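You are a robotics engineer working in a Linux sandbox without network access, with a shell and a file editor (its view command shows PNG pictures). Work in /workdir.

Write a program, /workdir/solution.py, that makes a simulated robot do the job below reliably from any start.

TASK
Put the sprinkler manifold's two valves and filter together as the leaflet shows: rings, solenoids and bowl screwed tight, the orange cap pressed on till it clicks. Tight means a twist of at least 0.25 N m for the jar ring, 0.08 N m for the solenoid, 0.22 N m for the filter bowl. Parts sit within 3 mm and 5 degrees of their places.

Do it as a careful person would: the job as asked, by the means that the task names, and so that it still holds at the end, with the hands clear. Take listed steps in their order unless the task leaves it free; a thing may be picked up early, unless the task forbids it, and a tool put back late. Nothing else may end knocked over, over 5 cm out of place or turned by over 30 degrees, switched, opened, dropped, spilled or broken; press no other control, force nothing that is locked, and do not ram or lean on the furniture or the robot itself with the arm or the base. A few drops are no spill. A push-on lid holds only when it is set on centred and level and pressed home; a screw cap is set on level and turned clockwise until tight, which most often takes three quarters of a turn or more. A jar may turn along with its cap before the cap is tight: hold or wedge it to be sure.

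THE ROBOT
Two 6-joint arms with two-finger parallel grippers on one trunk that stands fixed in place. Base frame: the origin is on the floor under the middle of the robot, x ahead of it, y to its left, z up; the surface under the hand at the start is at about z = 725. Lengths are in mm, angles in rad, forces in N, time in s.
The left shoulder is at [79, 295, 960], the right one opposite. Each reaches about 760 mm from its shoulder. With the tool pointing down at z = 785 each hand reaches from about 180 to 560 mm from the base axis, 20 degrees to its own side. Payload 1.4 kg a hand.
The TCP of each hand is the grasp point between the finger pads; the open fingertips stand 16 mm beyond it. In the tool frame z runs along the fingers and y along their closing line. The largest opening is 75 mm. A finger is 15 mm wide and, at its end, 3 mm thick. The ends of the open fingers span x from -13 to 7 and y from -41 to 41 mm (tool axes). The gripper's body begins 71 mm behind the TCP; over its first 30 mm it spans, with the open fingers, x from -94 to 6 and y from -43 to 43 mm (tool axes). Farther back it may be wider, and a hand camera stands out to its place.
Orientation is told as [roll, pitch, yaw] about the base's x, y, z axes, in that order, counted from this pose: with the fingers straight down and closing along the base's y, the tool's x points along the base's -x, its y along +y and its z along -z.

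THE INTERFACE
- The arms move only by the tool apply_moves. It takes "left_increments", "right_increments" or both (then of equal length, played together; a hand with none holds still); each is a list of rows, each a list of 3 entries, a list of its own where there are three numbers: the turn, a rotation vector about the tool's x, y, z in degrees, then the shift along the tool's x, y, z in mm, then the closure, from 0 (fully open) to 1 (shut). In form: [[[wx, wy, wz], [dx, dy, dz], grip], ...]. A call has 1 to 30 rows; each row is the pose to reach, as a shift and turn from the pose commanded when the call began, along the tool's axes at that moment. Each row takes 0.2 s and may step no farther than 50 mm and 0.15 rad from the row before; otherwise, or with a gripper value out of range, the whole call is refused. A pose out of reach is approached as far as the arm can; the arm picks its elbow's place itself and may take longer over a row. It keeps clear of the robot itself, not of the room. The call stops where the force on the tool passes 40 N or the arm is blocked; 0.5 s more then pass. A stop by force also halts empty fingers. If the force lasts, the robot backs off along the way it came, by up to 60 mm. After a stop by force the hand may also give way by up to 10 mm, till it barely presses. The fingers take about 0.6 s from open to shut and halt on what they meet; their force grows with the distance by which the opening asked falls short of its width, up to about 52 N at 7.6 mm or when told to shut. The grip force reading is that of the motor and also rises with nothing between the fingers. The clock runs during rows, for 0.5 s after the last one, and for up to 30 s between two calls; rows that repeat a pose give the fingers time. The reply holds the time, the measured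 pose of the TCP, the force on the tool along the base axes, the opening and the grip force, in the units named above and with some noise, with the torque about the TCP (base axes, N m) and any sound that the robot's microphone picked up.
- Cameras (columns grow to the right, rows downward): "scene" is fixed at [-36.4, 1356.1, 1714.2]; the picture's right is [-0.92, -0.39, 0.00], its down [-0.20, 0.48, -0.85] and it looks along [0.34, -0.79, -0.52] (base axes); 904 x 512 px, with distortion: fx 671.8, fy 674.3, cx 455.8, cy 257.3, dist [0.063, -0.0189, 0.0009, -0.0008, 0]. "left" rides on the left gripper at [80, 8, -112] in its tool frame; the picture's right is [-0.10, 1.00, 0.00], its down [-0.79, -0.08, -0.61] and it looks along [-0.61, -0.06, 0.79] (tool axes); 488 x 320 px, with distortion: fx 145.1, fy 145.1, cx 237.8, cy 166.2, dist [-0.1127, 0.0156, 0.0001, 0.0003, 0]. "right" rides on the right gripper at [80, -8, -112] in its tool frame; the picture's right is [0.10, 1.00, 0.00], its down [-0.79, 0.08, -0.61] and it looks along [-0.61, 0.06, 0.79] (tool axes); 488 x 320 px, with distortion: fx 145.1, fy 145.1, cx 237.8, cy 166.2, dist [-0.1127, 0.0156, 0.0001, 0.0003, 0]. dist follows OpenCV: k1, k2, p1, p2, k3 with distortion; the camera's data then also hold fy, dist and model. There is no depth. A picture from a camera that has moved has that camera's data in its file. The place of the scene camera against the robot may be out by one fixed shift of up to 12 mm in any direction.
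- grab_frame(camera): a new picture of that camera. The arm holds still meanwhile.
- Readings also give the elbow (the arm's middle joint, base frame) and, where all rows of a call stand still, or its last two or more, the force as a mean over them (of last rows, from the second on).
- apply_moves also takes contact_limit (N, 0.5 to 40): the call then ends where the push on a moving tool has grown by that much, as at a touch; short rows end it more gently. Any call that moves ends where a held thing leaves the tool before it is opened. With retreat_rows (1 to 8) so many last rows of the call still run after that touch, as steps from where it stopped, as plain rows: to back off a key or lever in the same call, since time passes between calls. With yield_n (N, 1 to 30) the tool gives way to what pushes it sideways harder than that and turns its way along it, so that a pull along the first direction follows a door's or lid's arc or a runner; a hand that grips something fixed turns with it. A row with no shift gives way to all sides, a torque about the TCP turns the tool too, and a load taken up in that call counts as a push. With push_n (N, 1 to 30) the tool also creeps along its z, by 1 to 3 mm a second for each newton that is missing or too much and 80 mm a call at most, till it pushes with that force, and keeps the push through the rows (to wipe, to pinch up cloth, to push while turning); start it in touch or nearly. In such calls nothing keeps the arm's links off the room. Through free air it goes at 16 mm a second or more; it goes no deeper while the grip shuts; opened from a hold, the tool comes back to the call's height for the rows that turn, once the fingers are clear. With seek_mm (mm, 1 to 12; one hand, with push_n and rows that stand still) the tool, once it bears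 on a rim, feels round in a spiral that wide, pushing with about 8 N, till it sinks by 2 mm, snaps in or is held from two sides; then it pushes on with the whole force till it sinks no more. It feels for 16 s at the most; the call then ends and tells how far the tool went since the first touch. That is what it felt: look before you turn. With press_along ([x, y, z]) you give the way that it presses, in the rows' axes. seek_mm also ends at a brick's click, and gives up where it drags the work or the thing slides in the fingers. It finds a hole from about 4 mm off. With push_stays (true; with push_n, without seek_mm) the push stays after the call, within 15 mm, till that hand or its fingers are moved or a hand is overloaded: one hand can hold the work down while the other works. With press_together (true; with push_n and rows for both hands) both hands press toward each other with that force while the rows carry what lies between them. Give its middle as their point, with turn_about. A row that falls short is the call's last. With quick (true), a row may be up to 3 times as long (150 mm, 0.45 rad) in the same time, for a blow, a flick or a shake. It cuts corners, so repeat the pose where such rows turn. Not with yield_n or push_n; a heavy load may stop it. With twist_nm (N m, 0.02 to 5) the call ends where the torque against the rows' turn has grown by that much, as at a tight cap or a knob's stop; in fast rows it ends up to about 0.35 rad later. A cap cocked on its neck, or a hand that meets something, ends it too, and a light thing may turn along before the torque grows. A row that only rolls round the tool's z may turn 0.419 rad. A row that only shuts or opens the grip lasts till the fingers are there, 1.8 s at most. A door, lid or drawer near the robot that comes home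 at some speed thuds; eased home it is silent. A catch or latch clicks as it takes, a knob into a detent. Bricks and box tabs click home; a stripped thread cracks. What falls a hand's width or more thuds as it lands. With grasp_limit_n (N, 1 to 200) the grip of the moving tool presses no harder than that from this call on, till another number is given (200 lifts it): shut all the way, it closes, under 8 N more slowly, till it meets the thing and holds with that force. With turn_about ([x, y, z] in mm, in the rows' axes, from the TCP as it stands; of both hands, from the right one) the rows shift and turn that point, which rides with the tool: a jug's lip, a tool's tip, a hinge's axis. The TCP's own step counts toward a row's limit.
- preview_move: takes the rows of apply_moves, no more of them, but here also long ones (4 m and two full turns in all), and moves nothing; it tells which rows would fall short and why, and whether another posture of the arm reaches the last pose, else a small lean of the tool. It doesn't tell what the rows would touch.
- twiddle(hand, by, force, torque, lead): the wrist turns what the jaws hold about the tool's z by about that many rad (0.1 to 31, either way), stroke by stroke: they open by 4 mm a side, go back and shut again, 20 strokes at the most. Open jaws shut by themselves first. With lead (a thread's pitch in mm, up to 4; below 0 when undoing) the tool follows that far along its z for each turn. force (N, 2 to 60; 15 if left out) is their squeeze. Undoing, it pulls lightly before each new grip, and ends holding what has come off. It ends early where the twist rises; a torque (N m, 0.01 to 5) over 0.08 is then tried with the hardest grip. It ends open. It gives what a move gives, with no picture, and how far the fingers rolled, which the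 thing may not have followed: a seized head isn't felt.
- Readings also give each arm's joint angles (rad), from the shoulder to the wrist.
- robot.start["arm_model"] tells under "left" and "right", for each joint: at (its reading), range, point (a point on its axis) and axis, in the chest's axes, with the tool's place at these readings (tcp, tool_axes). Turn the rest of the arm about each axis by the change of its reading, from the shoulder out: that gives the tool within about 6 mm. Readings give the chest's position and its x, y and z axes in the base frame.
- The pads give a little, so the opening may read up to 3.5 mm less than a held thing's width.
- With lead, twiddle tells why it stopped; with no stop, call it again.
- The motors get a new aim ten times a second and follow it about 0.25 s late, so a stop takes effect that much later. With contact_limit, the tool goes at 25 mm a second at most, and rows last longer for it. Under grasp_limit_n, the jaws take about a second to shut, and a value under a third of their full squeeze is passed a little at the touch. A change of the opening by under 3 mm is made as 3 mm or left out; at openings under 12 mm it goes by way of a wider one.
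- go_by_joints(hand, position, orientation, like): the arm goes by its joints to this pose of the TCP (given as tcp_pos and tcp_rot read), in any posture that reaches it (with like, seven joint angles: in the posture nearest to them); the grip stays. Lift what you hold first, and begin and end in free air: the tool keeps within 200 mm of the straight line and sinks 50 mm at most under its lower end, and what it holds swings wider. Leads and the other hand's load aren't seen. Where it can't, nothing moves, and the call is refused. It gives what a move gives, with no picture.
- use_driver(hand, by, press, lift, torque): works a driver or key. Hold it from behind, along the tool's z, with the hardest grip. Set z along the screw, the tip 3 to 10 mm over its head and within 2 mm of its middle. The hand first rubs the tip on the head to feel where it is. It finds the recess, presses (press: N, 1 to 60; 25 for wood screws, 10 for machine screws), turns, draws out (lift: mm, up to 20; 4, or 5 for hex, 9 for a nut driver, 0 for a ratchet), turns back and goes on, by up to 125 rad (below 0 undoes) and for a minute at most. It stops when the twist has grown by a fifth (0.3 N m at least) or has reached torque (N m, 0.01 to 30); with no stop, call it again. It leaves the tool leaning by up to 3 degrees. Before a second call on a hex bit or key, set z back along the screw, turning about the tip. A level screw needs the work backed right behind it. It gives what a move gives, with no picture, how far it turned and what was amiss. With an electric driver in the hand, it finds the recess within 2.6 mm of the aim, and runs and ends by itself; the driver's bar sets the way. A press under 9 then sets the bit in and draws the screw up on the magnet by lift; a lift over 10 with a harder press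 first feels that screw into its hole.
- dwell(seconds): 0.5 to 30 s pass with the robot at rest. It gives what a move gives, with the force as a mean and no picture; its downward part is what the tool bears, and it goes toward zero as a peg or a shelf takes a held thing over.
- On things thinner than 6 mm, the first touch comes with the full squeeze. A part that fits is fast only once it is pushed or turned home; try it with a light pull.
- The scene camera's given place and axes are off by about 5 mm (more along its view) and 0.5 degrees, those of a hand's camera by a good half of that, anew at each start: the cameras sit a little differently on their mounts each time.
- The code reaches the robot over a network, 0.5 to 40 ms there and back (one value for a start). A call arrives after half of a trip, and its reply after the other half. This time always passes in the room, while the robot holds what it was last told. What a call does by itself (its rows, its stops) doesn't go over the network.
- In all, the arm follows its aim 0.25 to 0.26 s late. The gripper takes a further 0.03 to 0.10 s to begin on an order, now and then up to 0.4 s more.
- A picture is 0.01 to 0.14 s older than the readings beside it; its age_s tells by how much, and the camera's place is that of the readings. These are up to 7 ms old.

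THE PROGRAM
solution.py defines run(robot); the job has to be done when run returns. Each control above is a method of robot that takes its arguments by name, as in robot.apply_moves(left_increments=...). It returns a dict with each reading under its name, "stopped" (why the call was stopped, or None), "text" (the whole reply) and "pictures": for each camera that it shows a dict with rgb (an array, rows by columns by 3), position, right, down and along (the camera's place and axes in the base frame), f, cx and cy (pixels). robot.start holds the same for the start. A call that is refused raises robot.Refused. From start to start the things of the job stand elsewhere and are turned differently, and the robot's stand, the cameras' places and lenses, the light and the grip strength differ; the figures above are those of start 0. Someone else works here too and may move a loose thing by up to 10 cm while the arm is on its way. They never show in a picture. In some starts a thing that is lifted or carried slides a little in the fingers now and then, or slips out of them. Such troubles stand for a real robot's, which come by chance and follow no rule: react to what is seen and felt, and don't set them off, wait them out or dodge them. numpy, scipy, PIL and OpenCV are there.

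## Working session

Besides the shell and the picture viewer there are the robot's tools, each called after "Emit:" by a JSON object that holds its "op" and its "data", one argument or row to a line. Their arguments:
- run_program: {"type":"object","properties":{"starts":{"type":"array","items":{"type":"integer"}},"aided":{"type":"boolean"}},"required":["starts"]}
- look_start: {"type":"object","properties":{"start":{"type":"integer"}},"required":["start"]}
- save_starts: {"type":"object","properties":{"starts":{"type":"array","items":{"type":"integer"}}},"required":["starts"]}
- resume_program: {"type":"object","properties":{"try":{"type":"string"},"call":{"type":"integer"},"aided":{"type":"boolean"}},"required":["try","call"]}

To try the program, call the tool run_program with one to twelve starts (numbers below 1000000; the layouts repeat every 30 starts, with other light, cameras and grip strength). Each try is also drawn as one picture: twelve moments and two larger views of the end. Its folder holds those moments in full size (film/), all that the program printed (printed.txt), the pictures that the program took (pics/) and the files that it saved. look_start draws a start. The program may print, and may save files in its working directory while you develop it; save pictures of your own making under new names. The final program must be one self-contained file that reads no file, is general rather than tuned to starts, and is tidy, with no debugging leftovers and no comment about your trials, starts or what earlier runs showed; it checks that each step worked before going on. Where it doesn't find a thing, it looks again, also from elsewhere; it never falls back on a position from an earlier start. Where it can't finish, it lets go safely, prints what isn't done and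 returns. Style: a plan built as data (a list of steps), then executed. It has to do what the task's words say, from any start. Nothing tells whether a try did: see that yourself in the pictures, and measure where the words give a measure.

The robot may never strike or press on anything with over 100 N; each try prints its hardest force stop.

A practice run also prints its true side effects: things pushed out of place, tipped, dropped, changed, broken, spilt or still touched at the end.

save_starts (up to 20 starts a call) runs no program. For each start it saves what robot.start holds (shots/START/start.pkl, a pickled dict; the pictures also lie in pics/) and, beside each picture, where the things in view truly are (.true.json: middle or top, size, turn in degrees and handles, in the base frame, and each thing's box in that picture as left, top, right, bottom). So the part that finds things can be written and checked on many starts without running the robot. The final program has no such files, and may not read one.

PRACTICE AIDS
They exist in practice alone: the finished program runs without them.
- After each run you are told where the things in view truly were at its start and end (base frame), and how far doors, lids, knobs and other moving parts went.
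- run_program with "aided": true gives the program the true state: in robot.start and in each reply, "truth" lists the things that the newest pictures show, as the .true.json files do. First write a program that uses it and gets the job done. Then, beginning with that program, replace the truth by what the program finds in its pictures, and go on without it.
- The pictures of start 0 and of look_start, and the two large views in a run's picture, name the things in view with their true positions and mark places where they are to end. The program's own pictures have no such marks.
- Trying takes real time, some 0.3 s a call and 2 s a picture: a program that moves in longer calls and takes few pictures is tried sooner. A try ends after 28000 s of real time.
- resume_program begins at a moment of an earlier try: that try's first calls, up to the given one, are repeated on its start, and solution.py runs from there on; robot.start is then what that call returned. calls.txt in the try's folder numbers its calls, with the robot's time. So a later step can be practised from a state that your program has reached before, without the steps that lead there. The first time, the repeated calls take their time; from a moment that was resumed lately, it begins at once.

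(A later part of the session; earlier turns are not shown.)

```bash
cd /workdir; cat src/h_plan.py src/i_skills.py
```

```text
# ---------------------------------------------------------------- planning grips and regrips

ROLLS = np.arange(36) * 10 * DEG
CORNERS = np.array([(6.5, 0, 16), (-6, 0, 16), (-94, 43, -69), (-94, -43, -69), (6, 45, -48), (6, -45, -48),
                    (105, 22, -105), (105, -22, -105), (-80, 0, -115)])


def open_width(radius):
    return min(2 * radius + 13, FULL_OPENING)


def band_grips(kind):
    """Grips across a part's round bands: the tool's pose on the part, half the width held and a cost."""
    for (radius, low, high), tilt, beyond in product(kind.bands, np.arange(-180, 180, 5) * DEG, (3.5, 7, 11, 16)):
        # The fingertips reach that far beyond the part's axis.
        tool, forward = tool_pose(np.zeros(3), 0., tilt), 1 if tilt >= 0 else -1
        tips = carry(tool, CORNERS[:2])
        heights = np.arange(low - 10, high + 10, max((high - low) / 25, .5)) - tips[:, 2].mean()
        tools = shift(forward * (beyond - (forward * tips[:, 0]).max()), 0, heights) @ tool
        line = np.arange(low + .125, high, .25)
        x, _, z = np.moveaxis(carry(inverse(tools), np.outer(line, Z)), -1, 0)
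        inset = np.minimum.reduce([16 - z, 6.5 - x, x + 9, (x - np.interp(z, *FINGER.T[:2])) * .7, z + 15])
        touch = np.clip(inset / 4, 0, 1)
        length = touch.sum(1) / 4 + 1e-6
        balls = hand_balls(2 * radius)
        points = carry(tools, balls[:, :3])
        margin = (kind.shape.distance(points, radius + .5) - balls[:, 3]).min(1)
        good = np.flatnonzero((margin > 1.2) & (kind.shape.distance(points) - balls[:, 3] > -.2).all(1)
                              & (length > min(2.4, .15 * (high - low))))
        cost = (8 / np.clip(length, 1.5, 18) + abs(touch @ line / (4 * length) - kind.length / 2) / 60
                + 4 / np.clip(inset.max(1), 1.5, 7) + 3 / np.clip(margin, 1.2, 5))
        if len(good):
            for i in sorted({good[cost[good].argmin()], *good[np.linspace(0, len(good) - 1, 5).round().astype(int)]}):
                yield tools[i], radius, cost[i]


def tips_at(place, tilt):
    """The tool's pose with the lowest stretch of the fingertips just above a place."""
    tool = tool_pose(np.zeros(3), 0., tilt)
    low, high = sorted(carry(tool, CORNERS[:2]), key=lambda corner: corner[2])
    return moved(tool, place - low - (high - low) * [1, 1, 0] * np.interp(abs(tilt), (0, 30 * DEG), (.5, .12)))


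def wall_grips(kind):
    """A soft ring stays round when it is held by its wall."""
    half = np.ptp(kind.shape.corners[:, 0]) / 2
    for tilt, side in product(np.arange(-20, 61, 5) * DEG, (1, -1)):
        yield tips_at((0, side * (kind.radius - half), .7), tilt), half, 2 * abs(tilt)


def pinches(kind):
    """Grips across a soft ring, with the fingers reaching well below it."""
    for tilt in np.arange(-30, 41, 5) * DEG:
        yield tips_at((0, 0, -6.8), tilt), kind.radius, 3 * abs(tilt - 20 * DEG)


class Grips:
    """The ways to hold a kind of part, but for the roll about its axis."""

    def __init__(self, grips):
        self.tools, self.radii, self.costs = (np.array(a) for a in zip(*grips))
        self.costs -= self.costs.min()
        # A slant about these axes lowers the edge near the hand or, held by the wall, the edge across from it.
        aside, ahead = np.sign(self.tools[:, 1:2, 3].round(3)), np.sign(self.tools[:, :1, 2])
        self.slant_axes = np.where(aside, aside * X, -ahead * Y)

    @staticmethod
    @cache
    def of(kind):
        return Grips(wall_grips(kind) if kind.soft else band_grips(kind))


def way_out(tools):
    """The direction in which open fingers leave a part: up and back, square to the closing line."""
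    closing = tools[..., :3, 1]
    return unit(Z - closing * closing[..., 2:] - .5 * tools[..., :3, 2])


def reach_cost(angles):
    spare = slack(angles)
    return np.where(spare > .06, .06 / np.maximum(spare, .06) + .1 * norm(angles[..., 4:]) ** 2, np.inf)


class Stance:
    """A pose of a part, with the cost of each grip and roll for each arm. The costs are first
    guessed from reach alone; those that matter are then checked against the obstacles."""

    def __init__(self, bench, grips, pose, obstacles, wanted=None, toll=0., sweep=0, slants=(0,)):
        self.bench, self.grips, self.pose, self.obstacles, self.toll = bench, grips, pose, obstacles, toll
        self.rolled = pose @ frame(turn(Z, ROLLS))
        self.costs = np.full((2, len(self.grips.costs), len(ROLLS)), np.inf, np.float32)
        self.checked = np.zeros(self.costs.shape[:2], bool)
        self.sweep, self.slants = sweep, slants
        for a, arm in enumerate(bench.arms):
            chosen = np.flatnonzero(np.ones(len(self.grips.costs)) if wanted is None else wanted[a])
            upward = np.einsum("rj,gjk->grk", self.rolled[:, 2], self.grips.tools[chosen])
            lowest = (upward[..., :3] @ CORNERS.T).min(-1) + upward[..., 3]
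            g, r = np.nonzero((lowest > BOARD_TOP - BOARD_THICK + .5) & (upward[..., 2] < -.15))
            tools = np.array([self.tools(chosen[g], r, slant) for slant in slants])
            needed, *wished = reach_cost(arm.angles_for(tools))
            self.costs[a, chosen[g], r] = needed + np.minimum(sum(wished), 1.5) + 3 * tools[0, :, 2, 1] ** 2
        self.least = self.with_sweep(self.costs).min(-1)

    def tools(self, g, r, slant=0):
        grips = self.grips.tools[g]
        if slant and grips.size:
            grips = frame(Rotation.from_rotvec(slant * self.grips.slant_axes[g]).as_matrix()) @ grips
        return self.rolled[r] @ grips

    def with_sweep(self, costs):
        """A part that is to be screwed must also be free to turn clockwise for some way."""
        return np.max([np.roll(costs, k, -1) for k in range(self.sweep + 1)], 0)

    def check(self, a, g):
        arm, rolls = self.bench.arms[a], np.flatnonzero(np.isfinite(self.costs[a, g]))
        tools, radius = np.array([self.tools(g, rolls, slant) for slant in self.slants]), self.grips.radii[g]
        back = moved(tools[0], 25 * way_out(tools[0]))
        balls = np.vstack([hand_balls(open_width(radius)), finger_balls(2 * radius)])
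        tips = balls[:, 2] > 5
        room = gaps(self.obstacles, carry(tools, balls[:, :3]), balls[:, 3], 10).min(0)
        at_tips = room[:, tips].min(1)
        elsewhere = np.minimum(room[:, ~tips].min(1),
                               gaps(self.obstacles, carry(back, balls[:, :3]), balls[:, 3], 10).min(1))
        penalty = 1 / np.clip(at_tips, .1, 4) + 5 / np.maximum(elsewhere, .1) - .75
        free = (at_tips > .6) & (elsewhere > 2) & (slack(arm.angles_for(back)) > .03)
        self.costs[a, g, rolls] += np.where(free, penalty, np.inf)
        self.least[a, g], self.checked[a, g] = self.with_sweep(self.costs[a, g]).min(), True

    def tool(self, a, g):
        return self.tools(g, self.with_sweep(self.costs[a, g]).argmin())

    def best(self, sweep):
        """The cheapest grip that is free to sweep so far: its cost and a leg that goes nowhere."""
        self.sweep = sweep
        self.least = self.with_sweep(self.costs).min(-1)
        while np.isfinite(self.least).any():
            costs = self.least + self.grips.costs
            a, g = np.unravel_index(costs.argmin(), costs.shape)
            if self.checked[a, g]:
                tool = self.tool(a, g)
                return costs[a, g], Leg(self.bench.arms[a], self.grips.radii[g], tool, tool, self.pose, True)
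            self.check(a, g)
        return np.inf, None


@dataclass
class Leg:
    """One carry of a part, with the tool's poses for taking it and for setting it down."""
    arm: Arm
    radius: float
    take: np.ndarray
    put: np.ndarray
    target: np.ndarray
    last: bool


def turned_over(kind, pose):
    return pose @ frame(turn(X, np.pi), Z * kind.length)


def resting_poses(kind):
    """The ways in which a part lies still on a level floor at the origin, standing first."""
    r, z = kind.shape.corners.T
    hull = cv2.convexHull(np.c_[r, z].astype(np.float32))[:, 0].astype(float)
    poses = [frame()]
    for a, b in zip(hull, np.roll(hull, -1, 0)):
        side, centre = unit(b - a), np.array([0, kind.length / 2]) - a
        if min(a[0], b[0]) > 0 and side[1] > .3 and 2 < centre @ side < norm(b - a) - 2:
            pose = frame(turn(Y, np.arctan2(side[1], -side[0])))
            poses.append(lowered(kind, moved(pose, -carry(pose, kind.shape.middle))))
    return poses


def lowered(kind, pose, floor=0.):
    """The pose, moved up or down till the part touches a level floor."""
    r, z = kind.shape.corners.T
    lowest = pose[2, 3] + (z * pose[2, 2] - r * norm(pose[2, :2])).min()
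    return moved(pose, Z * (floor - lowest))


def free_spots(bench, part, count=9):
    """Level places on the table and the board, well apart, with room around them."""
    size = part.kind.shape.radius + 4
    x, y = grid(np.arange(-290, -50, 15.), np.arange(-300, 301, 15.))
    floors = np.where(x < -BOARD_HALF[0], -BOARD_THICK, 0)
    spots = carry(bench.board, np.c_[x, y, floors])
    things = bench.fixture(part)[1:] + bench.scenery(part)[1:]
    room = gaps(things, spots + 8 * Z, size, 50)
    spots = spots[(room > 8) & (abs(x + BOARD_HALF[0]) > size) & (spots[:, 0] > 280)]
    if not len(spots):
        return []
    worth = gaps(things, spots + 8 * Z, size, 50) - abs(spots[:, 1]) / 15
    chosen = []
    while len(chosen) < count and np.isfinite(worth).any():
        chosen.append(spots[worth.argmax()])
        worth[norm(spots - chosen[-1]) < 55] = -np.inf
    return chosen


def cheapest(layers):
    """The cheapest way through one stance of each layer: its cost and its legs (from, to, arm, grip)."""
    while True:
        grip_costs = layers[0][0].grips.costs
        totals, trail = np.zeros(len(layers[0])), []
        for before, after in zip(layers, layers[1:]):
            leaving = np.array([s.least for s in before]) + totals[:, None, None]
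            arriving = np.array([s.least + s.toll for s in after]) + leaving.min(0) + grip_costs
            totals = arriving.min((1, 2))
            trail.append((before, after, leaving.argmin(0), arriving))
        k, legs = totals.argmin(), []
        if not np.isfinite(totals[k]):
            return np.inf, None
        for before, after, source, arriving in reversed(trail):
            a, g = np.unravel_index(arriving[k].argmin(), arriving[k].shape)
            legs.insert(0, (before[source[a, g]], after[k], a, g))
            k = source[a, g]
        unchecked = [(s, a, g) for *ends, a, g in legs for s in ends if not s.checked[a, g]]
        if not unchecked:
            return totals.min(), legs
        for stance, a, g in unchecked:
            if not stance.checked[a, g]:
                stance.check(a, g)


def first_leg(bench, part, legs):
    if legs is None:
        raise Trouble(f"no way to take the {part.kind.name}")
    note("plan", part.kind.name, [(bench.arms[a].hand, round(np.arctan2(s.grips.tools[g][0, 2], -s.grips.tools[g][2, 2]) / DEG), np.round(carry(s.grips.tools[g], 16 * Z)[2], 1).item(), np.round(t.pose[:3, 2:].T.ravel(), 1).tolist()) for s, t, a, g in legs])  #dbg
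    start, stop, a, g = legs[0]
    part.pose = start.pose
    return Leg(bench.arms[a], start.grips.radii[g], start.tool(a, g), stop.tool(a, g), stop.pose, len(legs) == 1)


def plan_leg(bench, part, goal, **demands):
    """The first leg of the best way to bring a part to its goal, by up to two places on the bench."""
    kind, grips, obstacles = part.kind, Grips.of(part.kind), bench.obstacles(part)
    starts = [Stance(bench, grips, pose, obstacles)
              for pose in [part.pose] + [turned_over(kind, part.pose)] * kind.reversible]
    end = Stance(bench, grips, goal, obstacles, **demands)
    cost, legs = cheapest([starts, [end]])
    if cost > 6:
        wanted = np.isfinite(np.min([s.least for s in starts + [end]], 0))
        stops = []
        for spot in free_spots(bench, part):
            standing, *lying = resting_poses(kind)
            stops.append(Stance(bench, grips, moved(standing, spot), obstacles, wanted, 2))
            if abs(part.axis[2] - 1) > .3:
                leans = (0, -9 * DEG, 9 * DEG) if kind.length < 2 * kind.radius else (0,)
                for pose, lean, heading in product(lying, leans, np.arange(8) * 45 * DEG):
                    pose = lowered(kind, frame(turn(Z, heading) @ turn(Y, lean)) @ pose)
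                    stops.append(Stance(bench, grips, moved(pose, spot), obstacles, wanted, 2.5 + 6 * abs(lean)))
        for count in (1, 2):
            if stops and cost > 7 * count - 1:
                cost, legs = min((cost, legs), cheapest([starts] + [stops] * count + [[end]]), key=lambda c: c[0])
    return first_leg(bench, part, legs)
# ---------------------------------------------------------------- taking and setting down

def refit(bench, part, views, doubt, centre=None, reaches=(5, 3)):
    """Fit a part's pose to pictures; tell the share of its outline that was found."""
    centre = part.middle if centre is None else centre
    motion, _, share = fit_bodies(views, [part.body], bench.all_but(part), centre, doubt, reaches)
    note("refit", part.kind.name, len(views), untwist(motion, part.middle) * ([57] * 3 + [1] * 3), share)  #dbg
    part.pose = motion @ part.pose
    return share


def tool_for(target, hold, near):
    """The tool's pose that brings a held part to the target, rolled to be most like another."""
    m = target[:3, :3].T @ near[:3, :3] @ hold[:3, :3]
    return target @ frame(turn(Z, np.arctan2(m[1, 0] - m[0, 1], m[0, 0] + m[1, 1]))) @ inverse(hold)


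def home_in(arm, tool, point, away, across, height=1., bias=np.zeros(6), tries=4):
    """Come to a pose from one side, again and again, till what the joints' friction leaves of
    the way is made up for. The miss is judged at a point; the correction is returned."""
    for attempt in range(tries):
        aim = twist(bias, point) @ tool
        if attempt:
            arrived = arm.through([moved(aim, k * away + s * tool[:3, 1])
                                   for k, s in ((.7, 0), (1, 2), (1, 0), (.65, 0), (.3, 0), (0, 0), (0, 0))])
        else:
            arrived = arm.straight(aim, 7)
        if not arrived:
            raise Trouble("the hand was stopped")
        miss = untwist(tool @ inverse(arm.pose), point)
        note("miss", miss * ([57] * 3 + [1] * 3))  #dbg
        if norm(miss[3:5]) < across and abs(miss[5]) < height or attempt == tries - 1:
            return bias + np.r_[np.zeros(5), miss[5]] / 2
        bias = bias + np.clip(miss, -3, 3) * (.8 if attempt < 1 else .55)


def clear_of(bench, arm, tool, openings, wanted):
    """The nearest pose on the fingers' straight way out of a pose at which they have room."""
    backs = moved(tool, np.arange(25, 106, 10)[:, None] * way_out(tool))
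    angles, obstacles = arm.angles_for(backs), bench.obstacles()
    room = np.min([bench.room(arm, angles, obstacles, opening) for opening in openings], 0)
    return backs[np.where(slack(angles) > .02, np.minimum(room, wanted), -np.inf).argmax()]


def come_near(bench, arm, tool, opening):
    bench.park(bench.other(arm))
    arm.set_opening(opening)
    bench.travel(arm, clear_of(bench, arm, tool, [opening], 11))


def withdraw(bench, arm):
    arm.straight(clear_of(bench, arm, arm.aim, (0, 25, 50, FULL_OPENING), 7), 8)


def held_at(kind, tool, pose, grip):
    """A part's pose in the tool's frame once the fingers have brought it into their middle."""
    hold = inverse(tool) @ pose @ shift(*kind.shape.middle)
    axis = unit(hold[:3, 2] * [1, 0, 1])
    place = hold[:3, 3] * [1, 0, 1] + inverse(grip)[:3, 3] * Y
    return frame(np.stack([np.cross(Y, axis), Y, axis], 1), place) @ shift(*-kind.shape.middle)


def reach_for(bench, part, leg):
    """Bring the open fingers round a part; the grip is returned."""
    grip = inverse(part.pose) @ leg.take
    come_near(bench, leg.arm, leg.take, open_width(leg.radius))
    part.views.append(bench.look(leg.arm))
    refit(bench, part, part.views, spread(.3 * DEG, (1, 1, .3)))
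    tool = part.pose @ grip
    if part.kind.soft:
        tool = moved(tool, -DEEPER[0] * Z)
    home_in(leg.arm, tool, tool[:3, 3], 6 * way_out(tool), 1.3, .9, tries=3)
    part.views, part.port = [], None
    return grip


DEEPER = [.7]  #dbg
SIDEWAYS = [10]  #dbg


def take(bench, part, leg):
    arm, kind = leg.arm, part.kind
    grip = reach_for(bench, part, leg)
    arm.squeeze(kind.squeeze)
    note("shut", arm["opening"], 2 * leg.radius, arm["gripper_force"])  #dbg
    if not max(2 * leg.radius - 5, 1) < arm["opening"] < 2 * leg.radius + 2:
        raise Trouble(f"the fingers missed the {kind.name}")
    arm.part = part
    arm.hold = arm.taken = held_at(kind, arm.pose, part.pose, grip)
    if not arm.straight(moved(arm.aim, 22 * Z), 6):
        raise Trouble(f"the {kind.name} slipped")


def unseat(bench, part):
    """On its stand a soft ring's wall cannot be got at. It is pinched across and worked up and
    sideways, twisting to and fro, so that it comes to lie askew."""
    part.pose = frame(EYE, part.middle - part.kind.shape.middle)
    _, leg = Stance(bench, Grips(pinches(part.kind)), part.pose, bench.obstacles(part)).best(3)
    if leg is None:
        raise Trouble(f"no way to take the {part.kind.name}")
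    arm, share = leg.arm, np.arange(1, 71) / 70
    reach_for(bench, part, leg)
    arm.squeeze(7, 2 * leg.radius - 8)
    aside = arm.aim[:3, 1] * bench.random.choice((-1, 1))
    turns = np.outer(np.arccos(np.cos(14 * np.pi * share)) / np.pi, -20 * DEG * Z)
    tools = twist(np.c_[turns, np.outer(share, 14 * Z) + np.outer(share ** 2, SIDEWAYS[0] * aside)], part.middle) @ arm.aim
    for stroke in np.split(tools, 7):
        arm.through(stroke)
        state(bench, arm, None, "worked")  #dbg
    arm.set_opening(open_width(leg.radius))
    withdraw(bench, arm)


def check_hold(bench, arm, views):
    """Measure the held part. It is taken to sit as it was gripped, unless the pictures are
    clearly better met if it has slid between the pads or swung about the closing line."""
    part, tool = arm.part, arm.pose
    pad, fits = carry(tool, 8 * Z), []
    for swing, doubt, reaches in [(0, (.5, .5), (4, 3))] + [(s, (3, 2), (8, 4, 3)) for s in (0, -14, 14)]:
        part.pose = twist(np.r_[swing * DEG * tool[:3, 1], 0, 0, 0], pad) @ tool @ arm.taken
        doubt = spread(np.array([.5, doubt[0], .5]) * DEG, (doubt[1], .6, doubt[1]), tool[:3, :3])
        fits.append((refit(bench, part, views, doubt, pad, reaches), inverse(tool) @ part.pose))
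    share, arm.hold = fits[0]
    if max(fit[0] for fit in fits) > 1.15 * share + .02:
        share, arm.hold = max(fits, key=lambda fit: fit[0])
        arm.taken = arm.hold
    note("hold", np.array([f[0] for f in fits]), arm.taken is arm.hold)  #dbg
    part.pose = tool @ arm.hold
    mark(bench, part, views)  #dbg
    return share


def watch(bench, arm, point):
    """Bring the other hand's camera to where it sees a point from the side."""
    watcher = bench.other(arm)
    own = unit((point - (arm.pose @ arm.mount)[:3, 3]) * [1, 1, 0])
    choices = []
    for cost, tool in islice(bench.viewpoints(watcher, point, 160, 35 * DEG, -30 * DEG * watcher.side), 30):
        sight = unit((point - (tool @ watcher.mount)[:3, 3]) * [1, 1, 0])
        choices.append((cost + 3 * (sight @ own) ** 2, tool))
    if not choices:
        return []
    bench.travel(watcher, min(choices, key=lambda choice: choice[0])[1])
    return [watcher]


def let_go(arm):
    """Take the strain off the arm and open the fingers."""
    part = arm.part
    part.pose = arm.pose @ arm.hold
    arm.through([arm.pose])
    arm.set_opening(open_width(arm["opening"] / 2 + 1))
    arm.part = None


def set_down(bench, leg):
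    arm, part = leg.arm, leg.arm.part
    bench.travel(arm, moved(tool_for(leg.target, arm.hold, leg.put), 20 * Z))
    check_hold(bench, arm, [bench.look(arm)])
    arm.straight(moved(tool_for(leg.target, arm.hold, leg.put), -3.5 * Z), 5)
    let_go(arm)
    part.pose = frame(leg.target[:3, :3], np.r_[part.pose[:2, 3], leg.target[2, 3]])
    withdraw(bench, arm)
    part.views = [bench.look(arm)]
    refit(bench, part, part.views, spread(1 * DEG, (2, 2, .3)))
```

```bash
cd /workdir; cat src/j_fitting.py; cat dev/harness.py; cat dev/build.py dev/dry.py dev/mock.py
```

```text
# ---------------------------------------------------------------- fitting

@dataclass(frozen=True)
class Narrow:
    """Where a part has to find its way: its lip goes over a post or into a bore."""
    rim: float              # the height of the post's or bore's rim above the board
    radius: float
    slant: float = 0        # the lip comes down with its near edge low over a post, its far edge into a bore
    lip: float = 0          # the height of the lip on the part


@dataclass(frozen=True)
class Step:
    """Heights are those of the part's foot above the board."""
    kind: Kind
    port: str
    narrow: Narrow
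    rest: float             # where it comes to rest
    guides: tuple = ()      # the kinds of parts that it is aimed at, if not the port itself
    home: float = None      # where it is once it has been screwed or pressed on
    torque: float = None    # N m
    pitch: float = None

    def pose(self, bench, height):
        return bench.manifold @ shift(*PORTS[self.port], height)

    def plan_leg(self, bench, part):
        if self.kind.soft:
            return plan_leg(bench, part, self.pose(bench, self.narrow.rim + 3), slants=(self.narrow.slant / 2, self.narrow.slant))
        return plan_leg(bench, part, self.pose(bench, self.rest), sweep=3 if self.torque else 0,
                        slants=(0, self.narrow.slant)[:1 + bool(self.narrow.slant)])

    def misfit(self, bench, pose):
        """How far a part is off the port's axis, how it leans and how high it is."""
        local = inverse(self.pose(bench, 0)) @ pose
        return norm(carry(local, self.kind.shape.middle)[:2]), angle_between(local[:3, 2], Z), local[2, 3]


def sight(bench, step, arms):
    """Measure the held part against its guides in the same pictures, so the cameras' errors cancel."""
    views = [bench.look(arm) for arm in arms]
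    parts = [p for p in bench.parts if p.port == step.port and p.kind in step.guides]
    guides = [p.body for p in parts] or placed(bench.manifold, [MOUTHS[step.port]])
    others = [body for body in bench.all_but(*parts) if parts or norm(body[1][:3, 3] - guides[0][1][:3, 3]) > 1]
    others.append((arms[0].part.body[0], arms[0].pose @ arms[0].hold))
    centre = step.pose(bench, step.narrow.rim)[:3, 3]
    for view in views:
        doubt = spread(1e-4, (.9, .9, .2), along(unit(centre - view.eye))[:3, :3])
        motion, _, share = fit_bodies([view], guides, others, centre, doubt, (3,), above=centre[2] - 40)
        note("guide", untwist(motion, centre)[3:], share)  #dbg
        view.pose, view.hands = inverse(motion) @ view.pose, placed(inverse(motion), view.hands)
    return check_hold(bench, arms[0], views)


class Insertion:
    """Sets a held part in its place as one does by hand: it comes down slanting and a little
    short, slides on till its low edge meets the wall, and straightens as it sinks."""

    def __init__(self, bench, step, arm, near):
        self.bench, self.step, self.arm, self.arms, self.near = bench, step, arm, [arm], near
        self.narrow, self.bias = step.narrow, np.zeros(6)
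        if step.kind.soft:
            self.forward = unit(near[:3, 1] * [1, 1, 0]) * -np.sign(arm.hold[1, 3])
        else:
            self.forward = unit(np.cross(near[:3, 1], Z))
            self.forward *= np.sign(self.forward @ (near[:3, 3] - self.arm.shoulder[:3, 3]))
        self.across = np.cross(Z, self.forward)
        self.seat = step.rest + self.narrow.lip - self.narrow.rim

    @property
    def point(self):
        return self.step.pose(self.bench, self.narrow.rim)[:3, 3]

    def tool(self, up, ahead=0., aside=0., slant=0., roll=0.):
        """The tool's pose with the lip's middle so far from the rim's."""
        level = self.step.pose(self.bench, self.narrow.rim - self.narrow.lip)
        lean = twist(np.r_[roll * self.forward - slant * self.across, np.zeros(3)], self.point + up * Z)
        tool = lean @ moved(tool_for(level, self.arm.hold, self.near), up * Z)
        return moved(tool, ahead * self.forward + aside * self.across)

    def play(self, *stations):
        """Run through stations (the arguments of tool), in small steps from each to the next."""
        stations = np.array([np.r_[station, np.zeros(5)][:5] for station in stations])
        rows = [row for a, b in zip(stations, stations[1:])
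                for row in np.linspace(a, b, int(norm((a - b) * [1, 1, 1, 50, 50]) / 2) + 2)[1:]]
        if not self.arm.through([twist(self.bias, self.point) @ self.tool(*row) for row in rows]):
            raise Trouble("the hand was stopped")

    @property
    def depth(self):
        """How far the lip is below the rim."""
        lip = carry(self.arm.pose @ self.arm.hold, self.narrow.lip * Z)
        return self.point[2] - lip[2]

    def reachable(self, slant):
        """As much of a slant as the arm can reach."""
        slants = slant * np.linspace(1, 0, 5)
        angles = self.arm.angles_for(np.array([self.tool(-2, 3, 0, s) for s in slants]))
        return slants[np.minimum(slack(angles), .04).argmax()]

    def approach(self):
        """Bring the part over whatever stands on the port, and the other hand's camera beside it."""
        bench, step = self.bench, self.step
        top = max([self.narrow.rim] + [step.misfit(bench, p.pose)[2] + p.kind.length
                                       for p in bench.parts if p.port == step.port])
        up, slant = top + 11 + self.narrow.lip - self.narrow.rim, max(self.narrow.slant, 0)
        bench.travel(self.arm, self.tool(up, slant=slant))
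        self.arms += watch(bench, self.arm, step.pose(bench, top)[:3, 3])
        sight(bench, step, self.arms)
        self.bias = home_in(self.arm, self.tool(up - 4, slant=slant), self.point, 5 * Z, 1.2, 2, tries=3)

    def hover(self, ahead, aside, slant):
        up = 4 + self.narrow.radius * abs(slant)
        self.bias = home_in(self.arm, self.tool(up + 1, ahead, aside, slant), self.point, 5 * Z, 9, 9, self.bias, 1)
        sight(self.bench, self.step, self.arms)
        self.bias = home_in(self.arm, self.tool(up, ahead, aside, slant), self.point, 5 * Z, .5, 1.2, self.bias)
        state(self.bench, self.arm, self.step, "entry")  #dbg
        return up, ahead, aside, slant

    def enter(self, start):
        """Get the lip past the rim; where it catches, circle a little."""
        _, ahead, aside, slant = start
        self.play(start, *[(-1.2, ahead, aside, slant), (-1.7, 2, aside, slant), (-3.2, 1)] * bool(slant), (-4.5,))
        state(self.bench, self.arm, self.step, "enter")  #dbg
        if self.depth < 2.2:
            self.play((-4.5,), *[(-3.5, 3 * np.cos(a) - 1.5, 3 * np.sin(a)) for a in np.arange(8) * 72 * DEG], (-4.5,))
            state(self.bench, self.arm, self.step, "circled")  #dbg
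        return self.depth > min(2, -self.seat - 1)

    def sink(self):
        """Go down to the seat; where the part jams, rock it."""
        low = self.seat - 2
        if low < -4.5:
            self.play((-4.5,), (low,))
            state(self.bench, self.arm, self.step, "sink")  #dbg
        for rock in np.array([2.5, 5]) * DEG:
            if self.depth < -self.seat - 1.5:
                self.play((low,), *[(low - 1, 2 * np.cos(a), 2 * np.sin(a), self.reachable(-rock * np.cos(a)), -rock * np.sin(a))
                                    for a in np.arange(7) * 72 * DEG], (low - 1,))
                state(self.bench, self.arm, self.step, "rocked")  #dbg
        return self.depth > -self.seat - 2

    def attempt(self, number):
        slant = self.reachable(self.narrow.slant * (number % 3 < 2))
        short = np.clip(self.narrow.radius / 4, 1.2, 3) if slant else .4
        aside = (0, 0, 0, 1, -1, .7, -.7)[number]
        if self.enter(self.hover(-short, aside, slant)) and self.sink():
            sight(self.bench, self.step, self.arms)
            state(self.bench, self.arm, self.step, "seated")  #dbg
            if self.depth > -self.seat - 3.2:
                return True
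        self.arm.straight(moved(self.arm.aim, (max(self.depth, 0) + 10) * Z), 5)
        return False

    def insert(self):
        if not any(self.attempt(number) for number in range(7)):
            raise Trouble(f"the {self.step.kind.name} does not go in")

    def hook(self):
        """A ring that is held by its wall is hooked over the post and drawn against it, so that
        it drops when it is let go."""
        slant = self.reachable(self.narrow.slant)
        pull, less = HOOK  #dbg
        self.play(self.hover(-3, 0, slant), (-.7, -3, 0, slant), (-.7, pull, 0, slant))
        state(self.bench, self.arm, self.step, "hooked")  #dbg
        sight(self.bench, self.step, self.arms)  #dbg
        state(self.bench, self.arm, self.step, "hooked seen")  #dbg
        self.play((-.7, pull, 0, slant), (-2.7, pull, 0, slant * less))
        state(self.bench, self.arm, self.step, "levelled")  #dbg


HOOK = [5, .4]  #dbg


def tamp(bench, arm, point, opening, depth):
    """Push down on a ring at two places, either side of a point, with the fingers' lower corners."""
    rotation = frame(arm.aim[:3, :3])
    corner = min(carry(rotation, CORNERS[:2]), key=lambda place: place[2])
    tool = moved(rotation, point - corner)
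    arm.straight(moved(arm.aim, Z * max(tool[2, 3] + 3 - arm.aim[2, 3], 0)), 6)
    arm.set_opening(opening)
    bias = home_in(arm, tool, point, 5 * Z, .8, 1.2)
    arm.straight(twist(bias, point) @ moved(tool, -depth * Z), 2.5)
    note("tamp", opening, untwist(arm.pose @ inverse(tool), point)[3:])  #dbg
    arm.straight(moved(tool, 3 * Z), 6)


def press(arm, point, forces):
    """Push straight down on a point, harder and harder, till there is a click. The command runs
    ahead by what the joints give, so the hand keeps its place and its angle."""
    aim, start, bias, clicked = arm.aim, arm.pose, np.zeros(6), False
    for force in forces:
        angles = arm.angles_for(twist(bias, point) @ aim)
        arm.follow([angles + arm.give(angles, point, -force * Z)], 3)
        note("press", force, untwist(arm.pose @ inverse(start), point) * ([57] * 3 + [1] * 3), np.array(arm["wrist_force"]), arm["opening"], sounds(arm))  #dbg
        clicked = "click" in arm.reply["text"]
        if clicked:
            break
        bias = bias + untwist(start @ inverse(arm.pose), point) * [.5, .5, .5, .7, .7, 0]
    arm.follow([arm.angles_for(aim)], 6)
    return clicked


def poke(bench, point, forces):
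    """Press on a point from above with the shut fingers' lower corner."""
    choices, obstacles = [], bench.obstacles()
    for arm in bench.arms:
        offset = point - arm.shoulder[:3, 3]
        swing, tilt = grid(np.arange(-45, 46, 15) * DEG, np.arange(15, 71, 5) * DEG)
        tools = tool_pose(point, np.arctan2(offset[1], offset[0]) + swing, tilt) @ shift(*-CORNERS[0])
        angles = arm.angles_for(moved(tools, 8 * Z))
        costs = reach_cost(angles) + 2 * tilt + abs(swing) + 10 / np.clip(bench.room(arm, angles, obstacles, 0), .1, 7)
        costs = np.where(slack(angles) > .15, costs, np.inf)
        choices.append((costs.min(), arm, tools[costs.argmin()]))
    cost, arm, tool = min(choices, key=lambda choice: choice[0])
    if cost > 10:
        raise Trouble("no way to press there")
    come_near(bench, arm, tool, 0)
    bench.look(arm)
    bias = home_in(arm, moved(tool, 4 * Z), point, 5 * Z, 1, 1.2)
    arm.straight(twist(bias, point) @ moved(tool, -1.5 * Z), 3)
    clicked = press(arm, point, forces)
    withdraw(bench, arm)
    return arm, clicked


def best_stroke(bench, part, pose):
    """The grip and the angle for the strokes that screw a part down to a pose."""
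    stance, choices = Stance(bench, Grips.of(part.kind), pose, bench.obstacles(part)), []
    for sweep in (13, 11, 9, 7, 5, 3):
        cost, leg = stance.best(sweep)
        choices.append((cost + 25 / sweep, leg, sweep * 10 * DEG))
    _, leg, span = min(choices, key=lambda choice: choice[0])
    if leg is None:
        raise Trouble(f"no way to turn the {part.kind.name}")
    return leg, span


def arc(tool, centre, start, end, step=.14):
    """Poses of the tool on its way clockwise round an upright axis."""
    angles = np.linspace(start, end, int(abs(end - start) / step) + 2)[1:]
    return twist(np.outer(-angles, np.eye(6)[2]), centre) @ tool


def twist_felt(arm, centre):
    lever = (arm.pose[:3, 3] - centre) / 1000
    return arm["moment"][2] + np.cross(lever, arm["wrist_force"])[2]


def valve_steps(port):
    return [Step(DIAPHRAGM, port, Narrow(50, 21, -4 * DEG, 8), 35.3),
            Step(SPRING, port, Narrow(61.3, 5, 10 * DEG), 55, (DIAPHRAGM,)),
            Step(BONNET, port, Narrow(50, 21, -4 * DEG), 46.3),
            Step(RING, port, Narrow(74.6, 16.5, 5 * DEG, 15), 48, (BONNET,), 39.5, .25, 3),
            Step(PLUNGER, port, Narrow(83.3, 4), 77.2, (BONNET,)),
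            Step(SOLENOID, port, Narrow(107.2, 4), 88.3, (BONNET, PLUNGER), 83.5, .08, 1.5)]


PLAN = [step for pair in zip(valve_steps("middle valve"), valve_steps("right valve")) for step in pair] + [
    Step(GASKET, "filter", Narrow(50, 20, 12 * DEG), 37),
    Step(SCREEN, "filter", Narrow(50, 13, -5 * DEG), 42),
    Step(BOWL, "filter", Narrow(50, 20, 2.5 * DEG), 48.7, (), 39.5, .22, 3),
    Step(CAP, "filter", Narrow(130.5, 7.5, 8 * DEG), 126, (BOWL,), 119)]
import sys,os,time,pickle,traceback,io,json
os.environ.setdefault('OMP_NUM_THREADS','1')
import numpy as np,cv2
import build
np.set_printoptions(precision=2,suppress=True,linewidth=220)
S=build.load()
class Logged:
    """wraps the robot: counts calls, keeps readings and truth"""
    def __init__(s,robot,n=0):
        s.r=robot;s.start=robot.start;s.Refused=robot.Refused;s.n=n;s.log=[];s.truth=robot.start.get('truth');s.wall=0
    def __getattr__(s,name):
        if name.startswith('__'): raise AttributeError(name)
        f=getattr(s.r,name)
        def call(**k):
            s.n+=1;t=time.time();r=f(**k);s.wall+=time.time()-t
            if r.get('truth'): s.truth=r['truth']
            s.log.append(dict({a:b for a,b in r.items() if a!='pictures'},n=s.n,call=name,args=k));s.lastpic=r.get('pictures') or getattr(s,'lastpic',None)
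            return r
        return call
class P(pickle.Pickler):
    def persistent_id(s,o):
        if isinstance(o,Logged): return 'robot'
        if isinstance(o,S.Kind): return 'k:'+o.name
        if isinstance(o,(S.Lathe,S.Box)) and id(o) in SHAPES: return 's:'+SHAPES[id(o)]
    def reducer_override(s,o):
        if isinstance(o,S.View):
            d=dict(o.__dict__,colours=None);d['image']=cv2.imencode('.png',np.clip(o.image*.8+.5,0,255).astype(np.uint8))[1]
            return mkview,(d,)
        return NotImplemented
def mkview(d):
    v=S.View.__new__(S.View);v.__dict__.update(d);v.image=cv2.imdecode(d['image'],-1).astype(np.float32)/.8;return v
def named():
    d={'k'+k.name:k.shape for k in S.KINDS};d['link']=S.LINK
    d.update({f'f{i}':x for i,x in enumerate(S.FINGER_SHAPES)});d.update({f'p{i}':x[0] for i,x in enumerate(S.PALM)});return d
NAMED=named();SHAPES={id(v):k for k,v in NAMED.items()}
def dump(o,f): P(open(f,'wb')).dump(o)
def undump(f,robot=None):
    class U(pickle.Unpickler):
        def persistent_load(s,i): return robot if i=='robot' else NAMED[i[2:]] if i[0]=='s' else [k for k in S.KINDS if k.name==i[2:]][0]
    return U(open(f,'rb')).load()
def gam(im,g=.7): return (255*(np.clip(im,0,255)/255.)**g).astype(np.uint8)
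def closeup(v,c,half,px=300,bodies=(),others=None):
    o=v.eye;z=S.unit(np.array(c)-o);x=S.unit(np.cross(z,S.Z+1e-3));y=np.cross(z,x);d=S.norm(c-o)
    g=(np.arange(px)-px/2+.5)*half*2/px;Xs=c+g[None,:,None]*x+g[:,None,None]*y
    im=gam(cv2.remap(v.image,v.project(Xs).astype(np.float32),None,cv2.INTER_CUBIC))
    for k,(sh,M) in enumerate(bodies):
        Pn=S.carry(M,sh.outline(S.carry(S.inverse(M),o))[0]);vis=S.cast(list(bodies),o,S.unit(Pn-o))[0]>S.norm(Pn-o)-1
        q=Pn[vis]-o;u=np.c_[q@x,q@y]/(q@z)[:,None]*d*px/2/half+px/2-.5
        for a in u[(abs(u)<2000).all(1)]: cv2.circle(im,tuple(np.round(a*16).astype(int)),10,[(0,255,0),(255,0,255),(0,255,255)][min(k,2)],-1,cv2.LINE_AA,4)
    return im
def overlay(v,bodies,s=2):
    im=cv2.resize(gam(v.image),None,fx=s,fy=s,interpolation=cv2.INTER_CUBIC)
    for sh,M in bodies:
        Pn=S.carry(M,sh.outline(S.carry(S.inverse(M),v.eye))[0]);vis=S.cast(list(bodies),v.eye,S.unit(Pn-v.eye))[0]>S.norm(Pn-v.eye)-1
        u=v.project(Pn[vis])
        for a in u[v.shows(u)]: cv2.circle(im,tuple(np.round(((a+.5)*s-.5)*16).astype(int)),9,(0,255,0),-1,cv2.LINE_AA,4)
    return np.ascontiguousarray(im[::-1,::-1])
def sheet(ims,cols,name,labels=None):
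    ims=[np.ascontiguousarray(i).copy() for i in ims]
    if labels is not None:
        for i,l in zip(ims,labels): cv2.putText(i,str(l),(3,14),0,.45,(255,255,255),3);cv2.putText(i,str(l),(3,14),0,.45,(200,0,0),1)
    while len(ims)%cols: ims.append(ims[0]*0)
    cv2.imwrite(name if '/' in name or name.endswith('g') else f'/workdir/tmp/{name}.png',np.vstack([np.hstack(ims[k:k+cols]) for k in range(0,len(ims),cols)])[...,::-1])
TW=np.array([57.3]*3+[1]*3)
def begin(robot,n=0):
    R=Logged(robot,n);out=open('trace.txt','w');t0=time.time();R.views=[]
    def note(*a): print(R.n,*[np.round(x,2) if isinstance(x,(float,np.ndarray,np.floating)) else x for x in a],file=out,flush=True)
    def seen_by(b,arm,v,L):
        v.n=R.n;v.hand=arm.hand;R.views.append(dict(n=R.n,hand=arm.hand,angles=arm.readings,pose=v.pose,hands=list(v.hands),gain=v.image[::40,::40].mean((0,1)),trusted=v.trusted,manifold=b.manifold))
        note('look',arm.hand,'share',L['share'],'fits',len(L['fits']),'step',S.untwist(v.pose@S.inverse(L['expected']),L['arm'].pose[:3,3])*TW,'man',S.untwist(b.manifold@S.inverse(b.board),b.board[:3,3])[2:5]*TW[2:5])
    S.note=note;S.seen_by=seen_by;R.note=note;R.t0=t0
    return R
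def end(R,b=None):
    R.note('wall',round(time.time()-R.t0),'robot',round(R.wall),'cpu',round(time.process_time()))
    dump(dict(bench=b,views=R.views,log=R.log),'end.pkl')
def truth_of(i):
    T={}
    for c in ['scene','left','right']:
        for t in json.load(open(f'/workdir/shots/{i%30}/pics/000_{c}.true.json'))['things']:
            if 'size' in t: T[(t['name'],tuple(t['centre']))]=t
    return list(T.values())
KIND={k.name:k for k in S.KINDS};KIND['flush cap']=S.CAP
def true_pose(t):
    """truth gives no heading for the axis of a lying part: yaw is that of its x or y axis"""
    k=KIND[t['name']];c=np.array(t['centre'],float);h=np.radians(t['yaw']);tl=np.radians(t['tilt'])
    L=54 if k is S.SOLENOID else k.length
    return [S.frame(S.turn(S.Z,h+d)@S.turn(S.Y,tl),c)@S.shift(z=-L/2) for d in (np.arange(24)*np.pi/12 if 3<t['tilt']<177 else [0])]
def seed_parts(b,views,truth):
    T={(t['name'],tuple(t['centre'])):t for t in truth if 'size' in t and t['name'] in KIND}
    g=[t for t in T.values() if t['name']=='gasket'][0]['centre'];b.W=b.board@S.inverse(S.shift(g[0]+8,g[1]+212,737))
    for t in T.values():
        k=KIND[t['name']];c=S.carry(b.W,t['centre']);V=sorted([v for v in views if v.shows(v.project(c),8)],key=lambda v:S.norm(v.eye-c))[:5];best=[]
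        for M in true_pose(t):
            M=b.W@M
            if views:
                m,_,sh=S.fit_bodies(V,[(k.shape,M)],b.all_but(),c,S.spread(.03 if t['tilt']%180 else 1e-4,(.7,.7,.3)),(3,));best.append((sh,m@M))
            else: best.append((np.random.rand(),M))
        b.parts.append(S.Part(k,max(best,key=lambda a:a[0])[1],views=V))
    b.surveyed=True
"""python build.py  -> writes solution.py (final, debug lines stripped) ; load() -> module with debug lines"""
import glob,sys,types,re
def source(debug):
    parts=[open(f).read() for f in sorted(glob.glob('/workdir/src/[a-z]_*.py'))]
    s='\n\n'.join(parts)
    return s if debug else ''.join(l for l in s.splitlines(True) if not l.rstrip().endswith('#dbg'))
def load():
    m=types.ModuleType('sol');sys.modules['sol']=m
    m.note=lambda *a:None;m.seen_by=lambda *a:None;m.mark=lambda *a:None;m.state=lambda *a:None;m.sounds=lambda *a:None
    for f in sorted(glob.glob('/workdir/src/[a-z]_*.py')): exec(compile(open(f).read(),f,'exec'),m.__dict__)
    return m
if __name__=='__main__': open('/workdir/solution.py','w').write(source(False))
"""run solution.py on the mock"""
from mock import *
import importlib.util
os.makedirs('/workdir/tmp/dry',exist_ok=True);os.chdir('/workdir/tmp/dry')
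sp=importlib.util.spec_from_file_location('solx','/workdir/solution.py');m=importlib.util.module_from_spec(sp);sp.loader.exec_module(m)
M=Mock(int(sys.argv[1]) if len(sys.argv)>1 else 0);M.start['truth']=truth_of(0)
old=S.Arm.squeeze
def sq(a,f,d=0):
    old(a,f,d);a.reply[a.hand+'_opening']=M.w
    M.st[a.hand+'_opening']=M.w
S.Arm.squeeze=sq
ow=S.open_width
def ow2(r): M.w=2*r;return ow(r)
S.open_width=ow2
import exp
def rs(R,b,p,a): p.pose=S.twist(np.array([.35,0,0,0,-5,1.]),p.middle)@p.pose
exp.reseed=rs
import gx;gx.reseed=rs;gx.seated=lambda R:False
m.run(M)
"""kinematic stand-in for the robot, for catching slips in the code before a real try"""
from harness import *
import util
from scipy.spatial.transform import Rotation as Ro
class Refused(Exception): pass
class Mock:
    Refused=Refused
    def __init__(s,i):
        s.start=util.load(i);s.st={k:v for k,v in s.start.items() if k!='pictures'};s.cmd={}
        for h in S.SIDES: s.cmd[h]=S.frame(Ro.from_euler('xyz',s.st[h+'_tcp_rot']).as_matrix()@S.FINGERS_DOWN,s.st[h+'_tcp_pos'])
        s.mount={h:S.inverse(s.cmd[h])@S.View(s.start['pictures'][h]).pose for h in S.SIDES}
        g=[t for t in truth_of(i) if t['name']=='gasket'][0]['centre'];s.B=S.shift(g[0]+8,g[1]+212,737);s.extra=lambda:[];s.calls=0
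    def rep(s,h):
        M=s.cmd[h];s.st[h+'_tcp_pos']=M[:3,3].tolist();s.st[h+'_tcp_rot']=Ro.from_matrix(M[:3,:3]@S.FINGERS_DOWN).as_euler('xyz').tolist();s.calls+=1;return dict(s.st)
    def go_by_joints(s,hand,position,orientation):
        s.cmd[hand]=S.frame(Ro.from_euler('xyz',orientation).as_matrix()@S.FINGERS_DOWN,position);return s.rep(hand)
    def apply_moves(s,**k):
        for h in S.SIDES:
            if h+'_increments' in k:
                rows=k[h+'_increments'];assert 0<len(rows)<=30;c=p=s.cmd[h]
                for w,d,g in rows:
                    M=c@S.frame(Ro.from_rotvec(np.radians(w)).as_matrix(),d);x=S.untwist(M@S.inverse(p),p[:3,3]);p=M
                    assert S.norm(x[:3])<=.15 and S.norm(x[3:])<=50 and 0<=g<=1,x
                s.cmd[h]=M;s.st[h+'_opening']=s.opening(h,75*(1-g));return s.rep(h)
    def opening(s,h,w): return w
    def grab_frame(s,camera):
        p=dict(s.start['pictures'][camera]);C=s.cmd[camera]@s.mount[camera];p.update(position=C[:3,3],right=C[:3,0],down=C[:3,1],along=C[:3,2])
        v=S.View(p);px=v.pixels(1);half=s.st[camera+'_opening']/2
        bodies=S.placed(s.B,S.BOARD+S.MANIFOLD+S.TABLE)+s.extra()+S.placed(s.cmd[camera],S.PALM+[(f,S.shift(y=k*half)) for f,k in zip(S.FINGER_SHAPES,(1,-1))])
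        c=S.cast(bodies,v.eye,v.rays(px))[1];im=np.nan_to_num(c,nan=140).reshape(v.size[0],v.size[1],3).transpose(1,0,2)
        p['rgb']=cv2.GaussianBlur(im,None,.8).astype(np.uint8);return dict(pictures={camera:p})
```

```bash
cd /workdir; grep ' X ' runs/018_start*/trace.txt | sed 's/runs.018_start//; s/.trace.txt//'
```

```text
0:76 X hooked [ 0.32 -0.89  1.88] (0,-1,4)t12
0:79 X hooked [1.54 0.05 1.54] (0,0,4)t12
0:82 X level [ 1.45  0.01 -1.11] (1,0,2)t5
0:85 X released (1,0,2)t5
0:101 X pinch off [-0.14  0.86] 49.3 5.4 (0,-1,2)t7
0:102 X nip 49.3 4.8 (1,-1,0)t10
0:105 X after nip (1,-1,0)t10
0:118 X pinch off [-1.55  0.34] 48.6 6.9 (1,-1,0)t10
0:119 X nip 47.9 2.6 (0,-1,-1)t16
0:122 X after nip (0,-1,-1)t16
0:137 X pinch off [-1.39  0.02] 47.9 0.0 (0,-1,-1)t17
0:138 X open (0,-1,-1)t17
0:145 X tamp 44.8 -5.08 (1,-1,-1)t21
0:148 X after tamp (1,-1,-1)t21
0:162 X pinch off [-1.71  0.09] 47.9 0.0 (1,-1,-1)t21
0:163 X open (1,-1,-1)t21
0:170 X tamp 43.8 -6.38 (1,-2,-1)t22
0:173 X after tamp (1,-2,-1)t22
10:75 X hooked [-0.74  1.07  2.41] (2,1,3)t12
10:78 X hooked [-0.05  0.53  1.23] (1,1,2)t11
10:81 X level [-0.71  0.05  0.75] (1,1,1)t8
10:84 X released (2,1,1)t8
10:99 X pinch off [1.49 0.39] 48.8 4.6 (1,1,1)t8
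10:100 X open (1,1,1)t8
10:107 X tamp 44.8 -4.35 (2,2,-1)t20
10:110 X after tamp (2,2,-1)t20
10:123 X pinch off [3.19 0.21] 47.9 0.1 (2,2,-1)t21
10:124 X open (2,2,-1)t21
10:131 X tamp 44.8 -5.33 (2,2,-1)t22
10:134 X after tamp (2,2,-1)t22
10:148 X pinch off [3.31 0.29] 49.8 0.1 (2,2,-1)t22
10:149 X nip 49.8 0.4 (3,2,-1)t25
10:152 X after nip (3,2,-1)t25
10:167 X pinch off [3.64 0.34] 49.8 0.1 (3,2,-1)t25
10:168 X nip 49.8 0.1 (3,2,-1)t25
10:171 X after nip (3,2,-1)t25
15:75 X hooked [-1.92 -0.35  1.68] (0,-2,3)t12
15:78 X hooked [-0.32 -0.35  1.2 ] (-1,-1,2)t12
15:81 X level [-0.75 -0.82  0.5 ] (0,0,1)t5
15:84 X released (0,0,1)t5
15:100 X pinch off [-0.27  0.25] 49.3 12.0 (0,-1,1)t5
15:101 X nip 49.3 12.0 (1,0,-1)t4
15:104 X after nip (1,0,-1)t4
15:120 X pinch off [0.53 0.07] 51.2 0.1 (1,0,-1)t4
15:121 X nip 49.0 4.5 (0,0,-1)t4
15:124 X after nip (0,0,-1)t4
15:139 X pinch off [ 0.24 -0.07] 50.2 0.0 (0,0,-1)t4
15:140 X open (0,0,-1)t4
15:147 X tamp 44.2 0.38 (0,0,-2)t2
15:150 X after tamp (0,0,-2)t2
15:165 X pinch off [0.27 0.05] 50.2 0.0 (0,0,-2)t2
15:166 X open (0,0,-2)t2
15:172 X tamp 45.1 0.64 (1,0,-2)t2
15:175 X after tamp (1,0,-2)t2
2:75 X hooked [0.56 0.3  0.54] (0,0,1)t12
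2:78 X level [ 0.16  1.25 -1.54] (1,0,-1)t5
2:81 X released (0,1,-1)t5
2:98 X pinch off [0.78 0.35] 49.3 6.3 (-1,0,0)t4
2:99 X nip 48.6 9.1 (0,0,-3)t3
2:102 X after nip (0,0,-3)t3
2:117 X pinch off [-0.64  0.63] 49.6 6.8 (-1,0,-2)t3
2:118 X nip 48.6 7.9 (0,0,-4)t5
2:121 X after nip (0,0,-4)t5
2:135 X pinch off [-0.31  0.35] 47.7 0.1 (0,0,-4)t5
2:136 X open (-1,0,-4)t5
2:143 X tamp 43.8 -2.51 (-1,0,-4)t5
2:146 X after tamp (-1,0,-4)t5
2:160 X pinch off [-0.19  0.32] 49.0 10.6 (0,0,-4)t5
2:161 X open (0,0,-4)t5
2:167 X tamp 43.8 -2.52 (0,0,-4)t5
2:170 X after tamp (0,0,-4)t5
24:73 X hooked [-1.2   0.25  3.14] (1,2,3)t11
24:76 X hooked [ 0.87 -0.04  2.69] (0,0,3)t12
24:79 X level [-0.27  0.2   0.41] (1,-1,0)t9
24:82 X released (1,0,0)t8
24:98 X pinch off [0.21 0.69] 48.7 6.7 (1,1,0)t9
24:99 X open (1,1,0)t9
24:106 X tamp 43.8 -0.78 (2,1,-2)t3
24:109 X after tamp (2,1,-2)t3
24:124 X pinch off [0.95 0.76] 49.6 6.4 (1,1,-2)t3
24:125 X open (1,1,-2)t3
24:131 X tamp 43.5 -1.0 (1,1,-2)t4
24:134 X after tamp (1,1,-2)t4
24:149 X pinch off [0.64 0.42] 49.0 55.3 (1,1,-2)t4
24:150 X nip 49.0 55.4 (1,0,-7)t4
24:153 X after nip (1,0,-7)t4
24:167 X pinch off [0.21 0.33] 49.9 0.1 (1,0,-7)t4
24:168 X nip 48.4 52.3 (1,0,-8)t6
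24:171 X after nip (1,0,-8)t6
29:73 X hooked [-0.39 -0.29  2.18] (0,-1,3)t13
29:76 X level [ 0.18 -0.83  0.75] (0,0,2)t5
29:79 X released (1,0,2)t5
29:95 X pinch off [0.96 0.07] 49.6 5.5 (0,0,2)t5
29:96 X nip 48.5 53.5 (0,-2,1)t7
29:99 X after nip (0,-2,1)t8
29:114 X pinch off [-1.86 -0.05] 49.6 0.1 (0,-2,1)t8
29:115 X nip 48.3 51.4 (0,-2,1)t9
29:118 X after nip (0,-2,1)t9
29:133 X pinch off [-1.86 -0.15] 48.5 5.4 (0,-2,1)t9
29:134 X open (0,-2,1)t9
29:141 X tamp 44.5 -5.25 (1,-3,0)t19
29:144 X after tamp (1,-3,0)t19
29:159 X pinch off [-2.29  0.1 ] 47.7 0.1 (1,-3,0)t19
29:160 X open (1,-3,0)t19
29:166 X tamp 44.5 -5.96 (0,-3,0)t23
29:169 X after tamp (0,-3,0)t23
3:70 X hooked [-2.13  1.59  1.91] (0,-3,3)t11
3:73 X hooked [-0.01 -0.01  0.67] (0,-1,2)t11
3:76 X level [-0.77 -0.09 -0.63] (0,0,0)t5
3:79 X released (0,0,0)t5
3:97 X pinch off [-0.56  0.03] 49.3 7.2 (1,0,0)t5
3:98 X open (1,0,0)t5
3:105 X tamp 44.2 1.05 (1,0,-2)t3
3:108 X after tamp (1,0,-2)t3
3:125 X pinch off [-0.45  0.44] 49.1 9.4 (1,1,-2)t3
3:126 X open (1,1,-2)t3
3:133 X tamp 44.2 -0.29 (1,0,-2)t3
3:136 X after tamp (1,0,-2)t3
3:153 X pinch off [0.27 0.39] 50.3 0.2 (1,0,-2)t3
3:154 X nip 50.3 0.1 (1,0,-2)t3
3:157 X after nip (1,0,-2)t3
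3:173 X pinch off [0.03 0.35] 50.3 0.1 (1,1,-2)t3
3:174 X nip 50.3 0.1 (1,1,-2)t3
3:177 X after nip (1,1,-2)t3
4:77 X hooked [0.25 0.39 1.52] (-1,-1,3)t10
4:80 X level [ 0.98 -0.26  0.59] (0,1,1)t6
4:83 X released (0,0,1)t6
4:98 X pinch off [0.86 0.2 ] 49.4 5.9 (0,1,1)t5
4:99 X open (0,1,1)t5
4:106 X tamp 44.4 -1.37 (0,1,-1)t2
4:109 X after tamp (0,1,-1)t2
4:121 X pinch off [0.47 0.32] 49.3 10.5 (0,0,-1)t2
4:122 X open (0,0,-1)t2
4:129 X tamp 44.4 -2.36 (1,1,-3)t3
4:132 X after tamp (1,1,-3)t3
4:148 X pinch off [1.18 0.27] 50.0 0.1 (1,1,-3)t3
4:149 X nip 50.0 0.0 (1,0,-3)t3
4:152 X after nip (1,0,-3)t3
4:169 X pinch off [0.67 0.13] 49.3 6.6 (1,1,-3)t3
4:170 X nip 49.0 5.2 (1,1,-2)t7
4:173 X after nip (1,1,-2)t7
9:77 X hooked [-0.15 -0.13  2.38] (-1,1,3)t11
9:80 X level [ 0.45  1.27 -0.12] (0,0,1)t4
9:83 X released (0,0,1)t4
9:99 X pinch off [-0.51  0.05] 49.4 6.9 (0,1,1)t4
9:100 X nip 49.4 6.5 (0,1,0)t3
9:103 X after nip (0,1,0)t3
9:116 X pinch off [0.81 0.13] 48.6 6.8 (0,1,0)t3
9:117 X nip 48.6 6.8 (1,0,0)t2
9:120 X after nip (1,0,0)t2
9:135 X pinch off [0.58 0.12] 49.4 6.8 (0,0,1)t2
9:136 X open (0,0,1)t2
9:142 X tamp 44.5 1.28 (0,0,0)t0
9:145 X after tamp (0,0,0)t0
9:157 X pinch off [0.34 0.05] 49.4 0.0 (0,0,0)t0
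9:158 X open (0,0,0)t0
9:164 X tamp 43.3 1.17 (0,0,0)t0
9:167 X after tamp (0,0,0)t0
```

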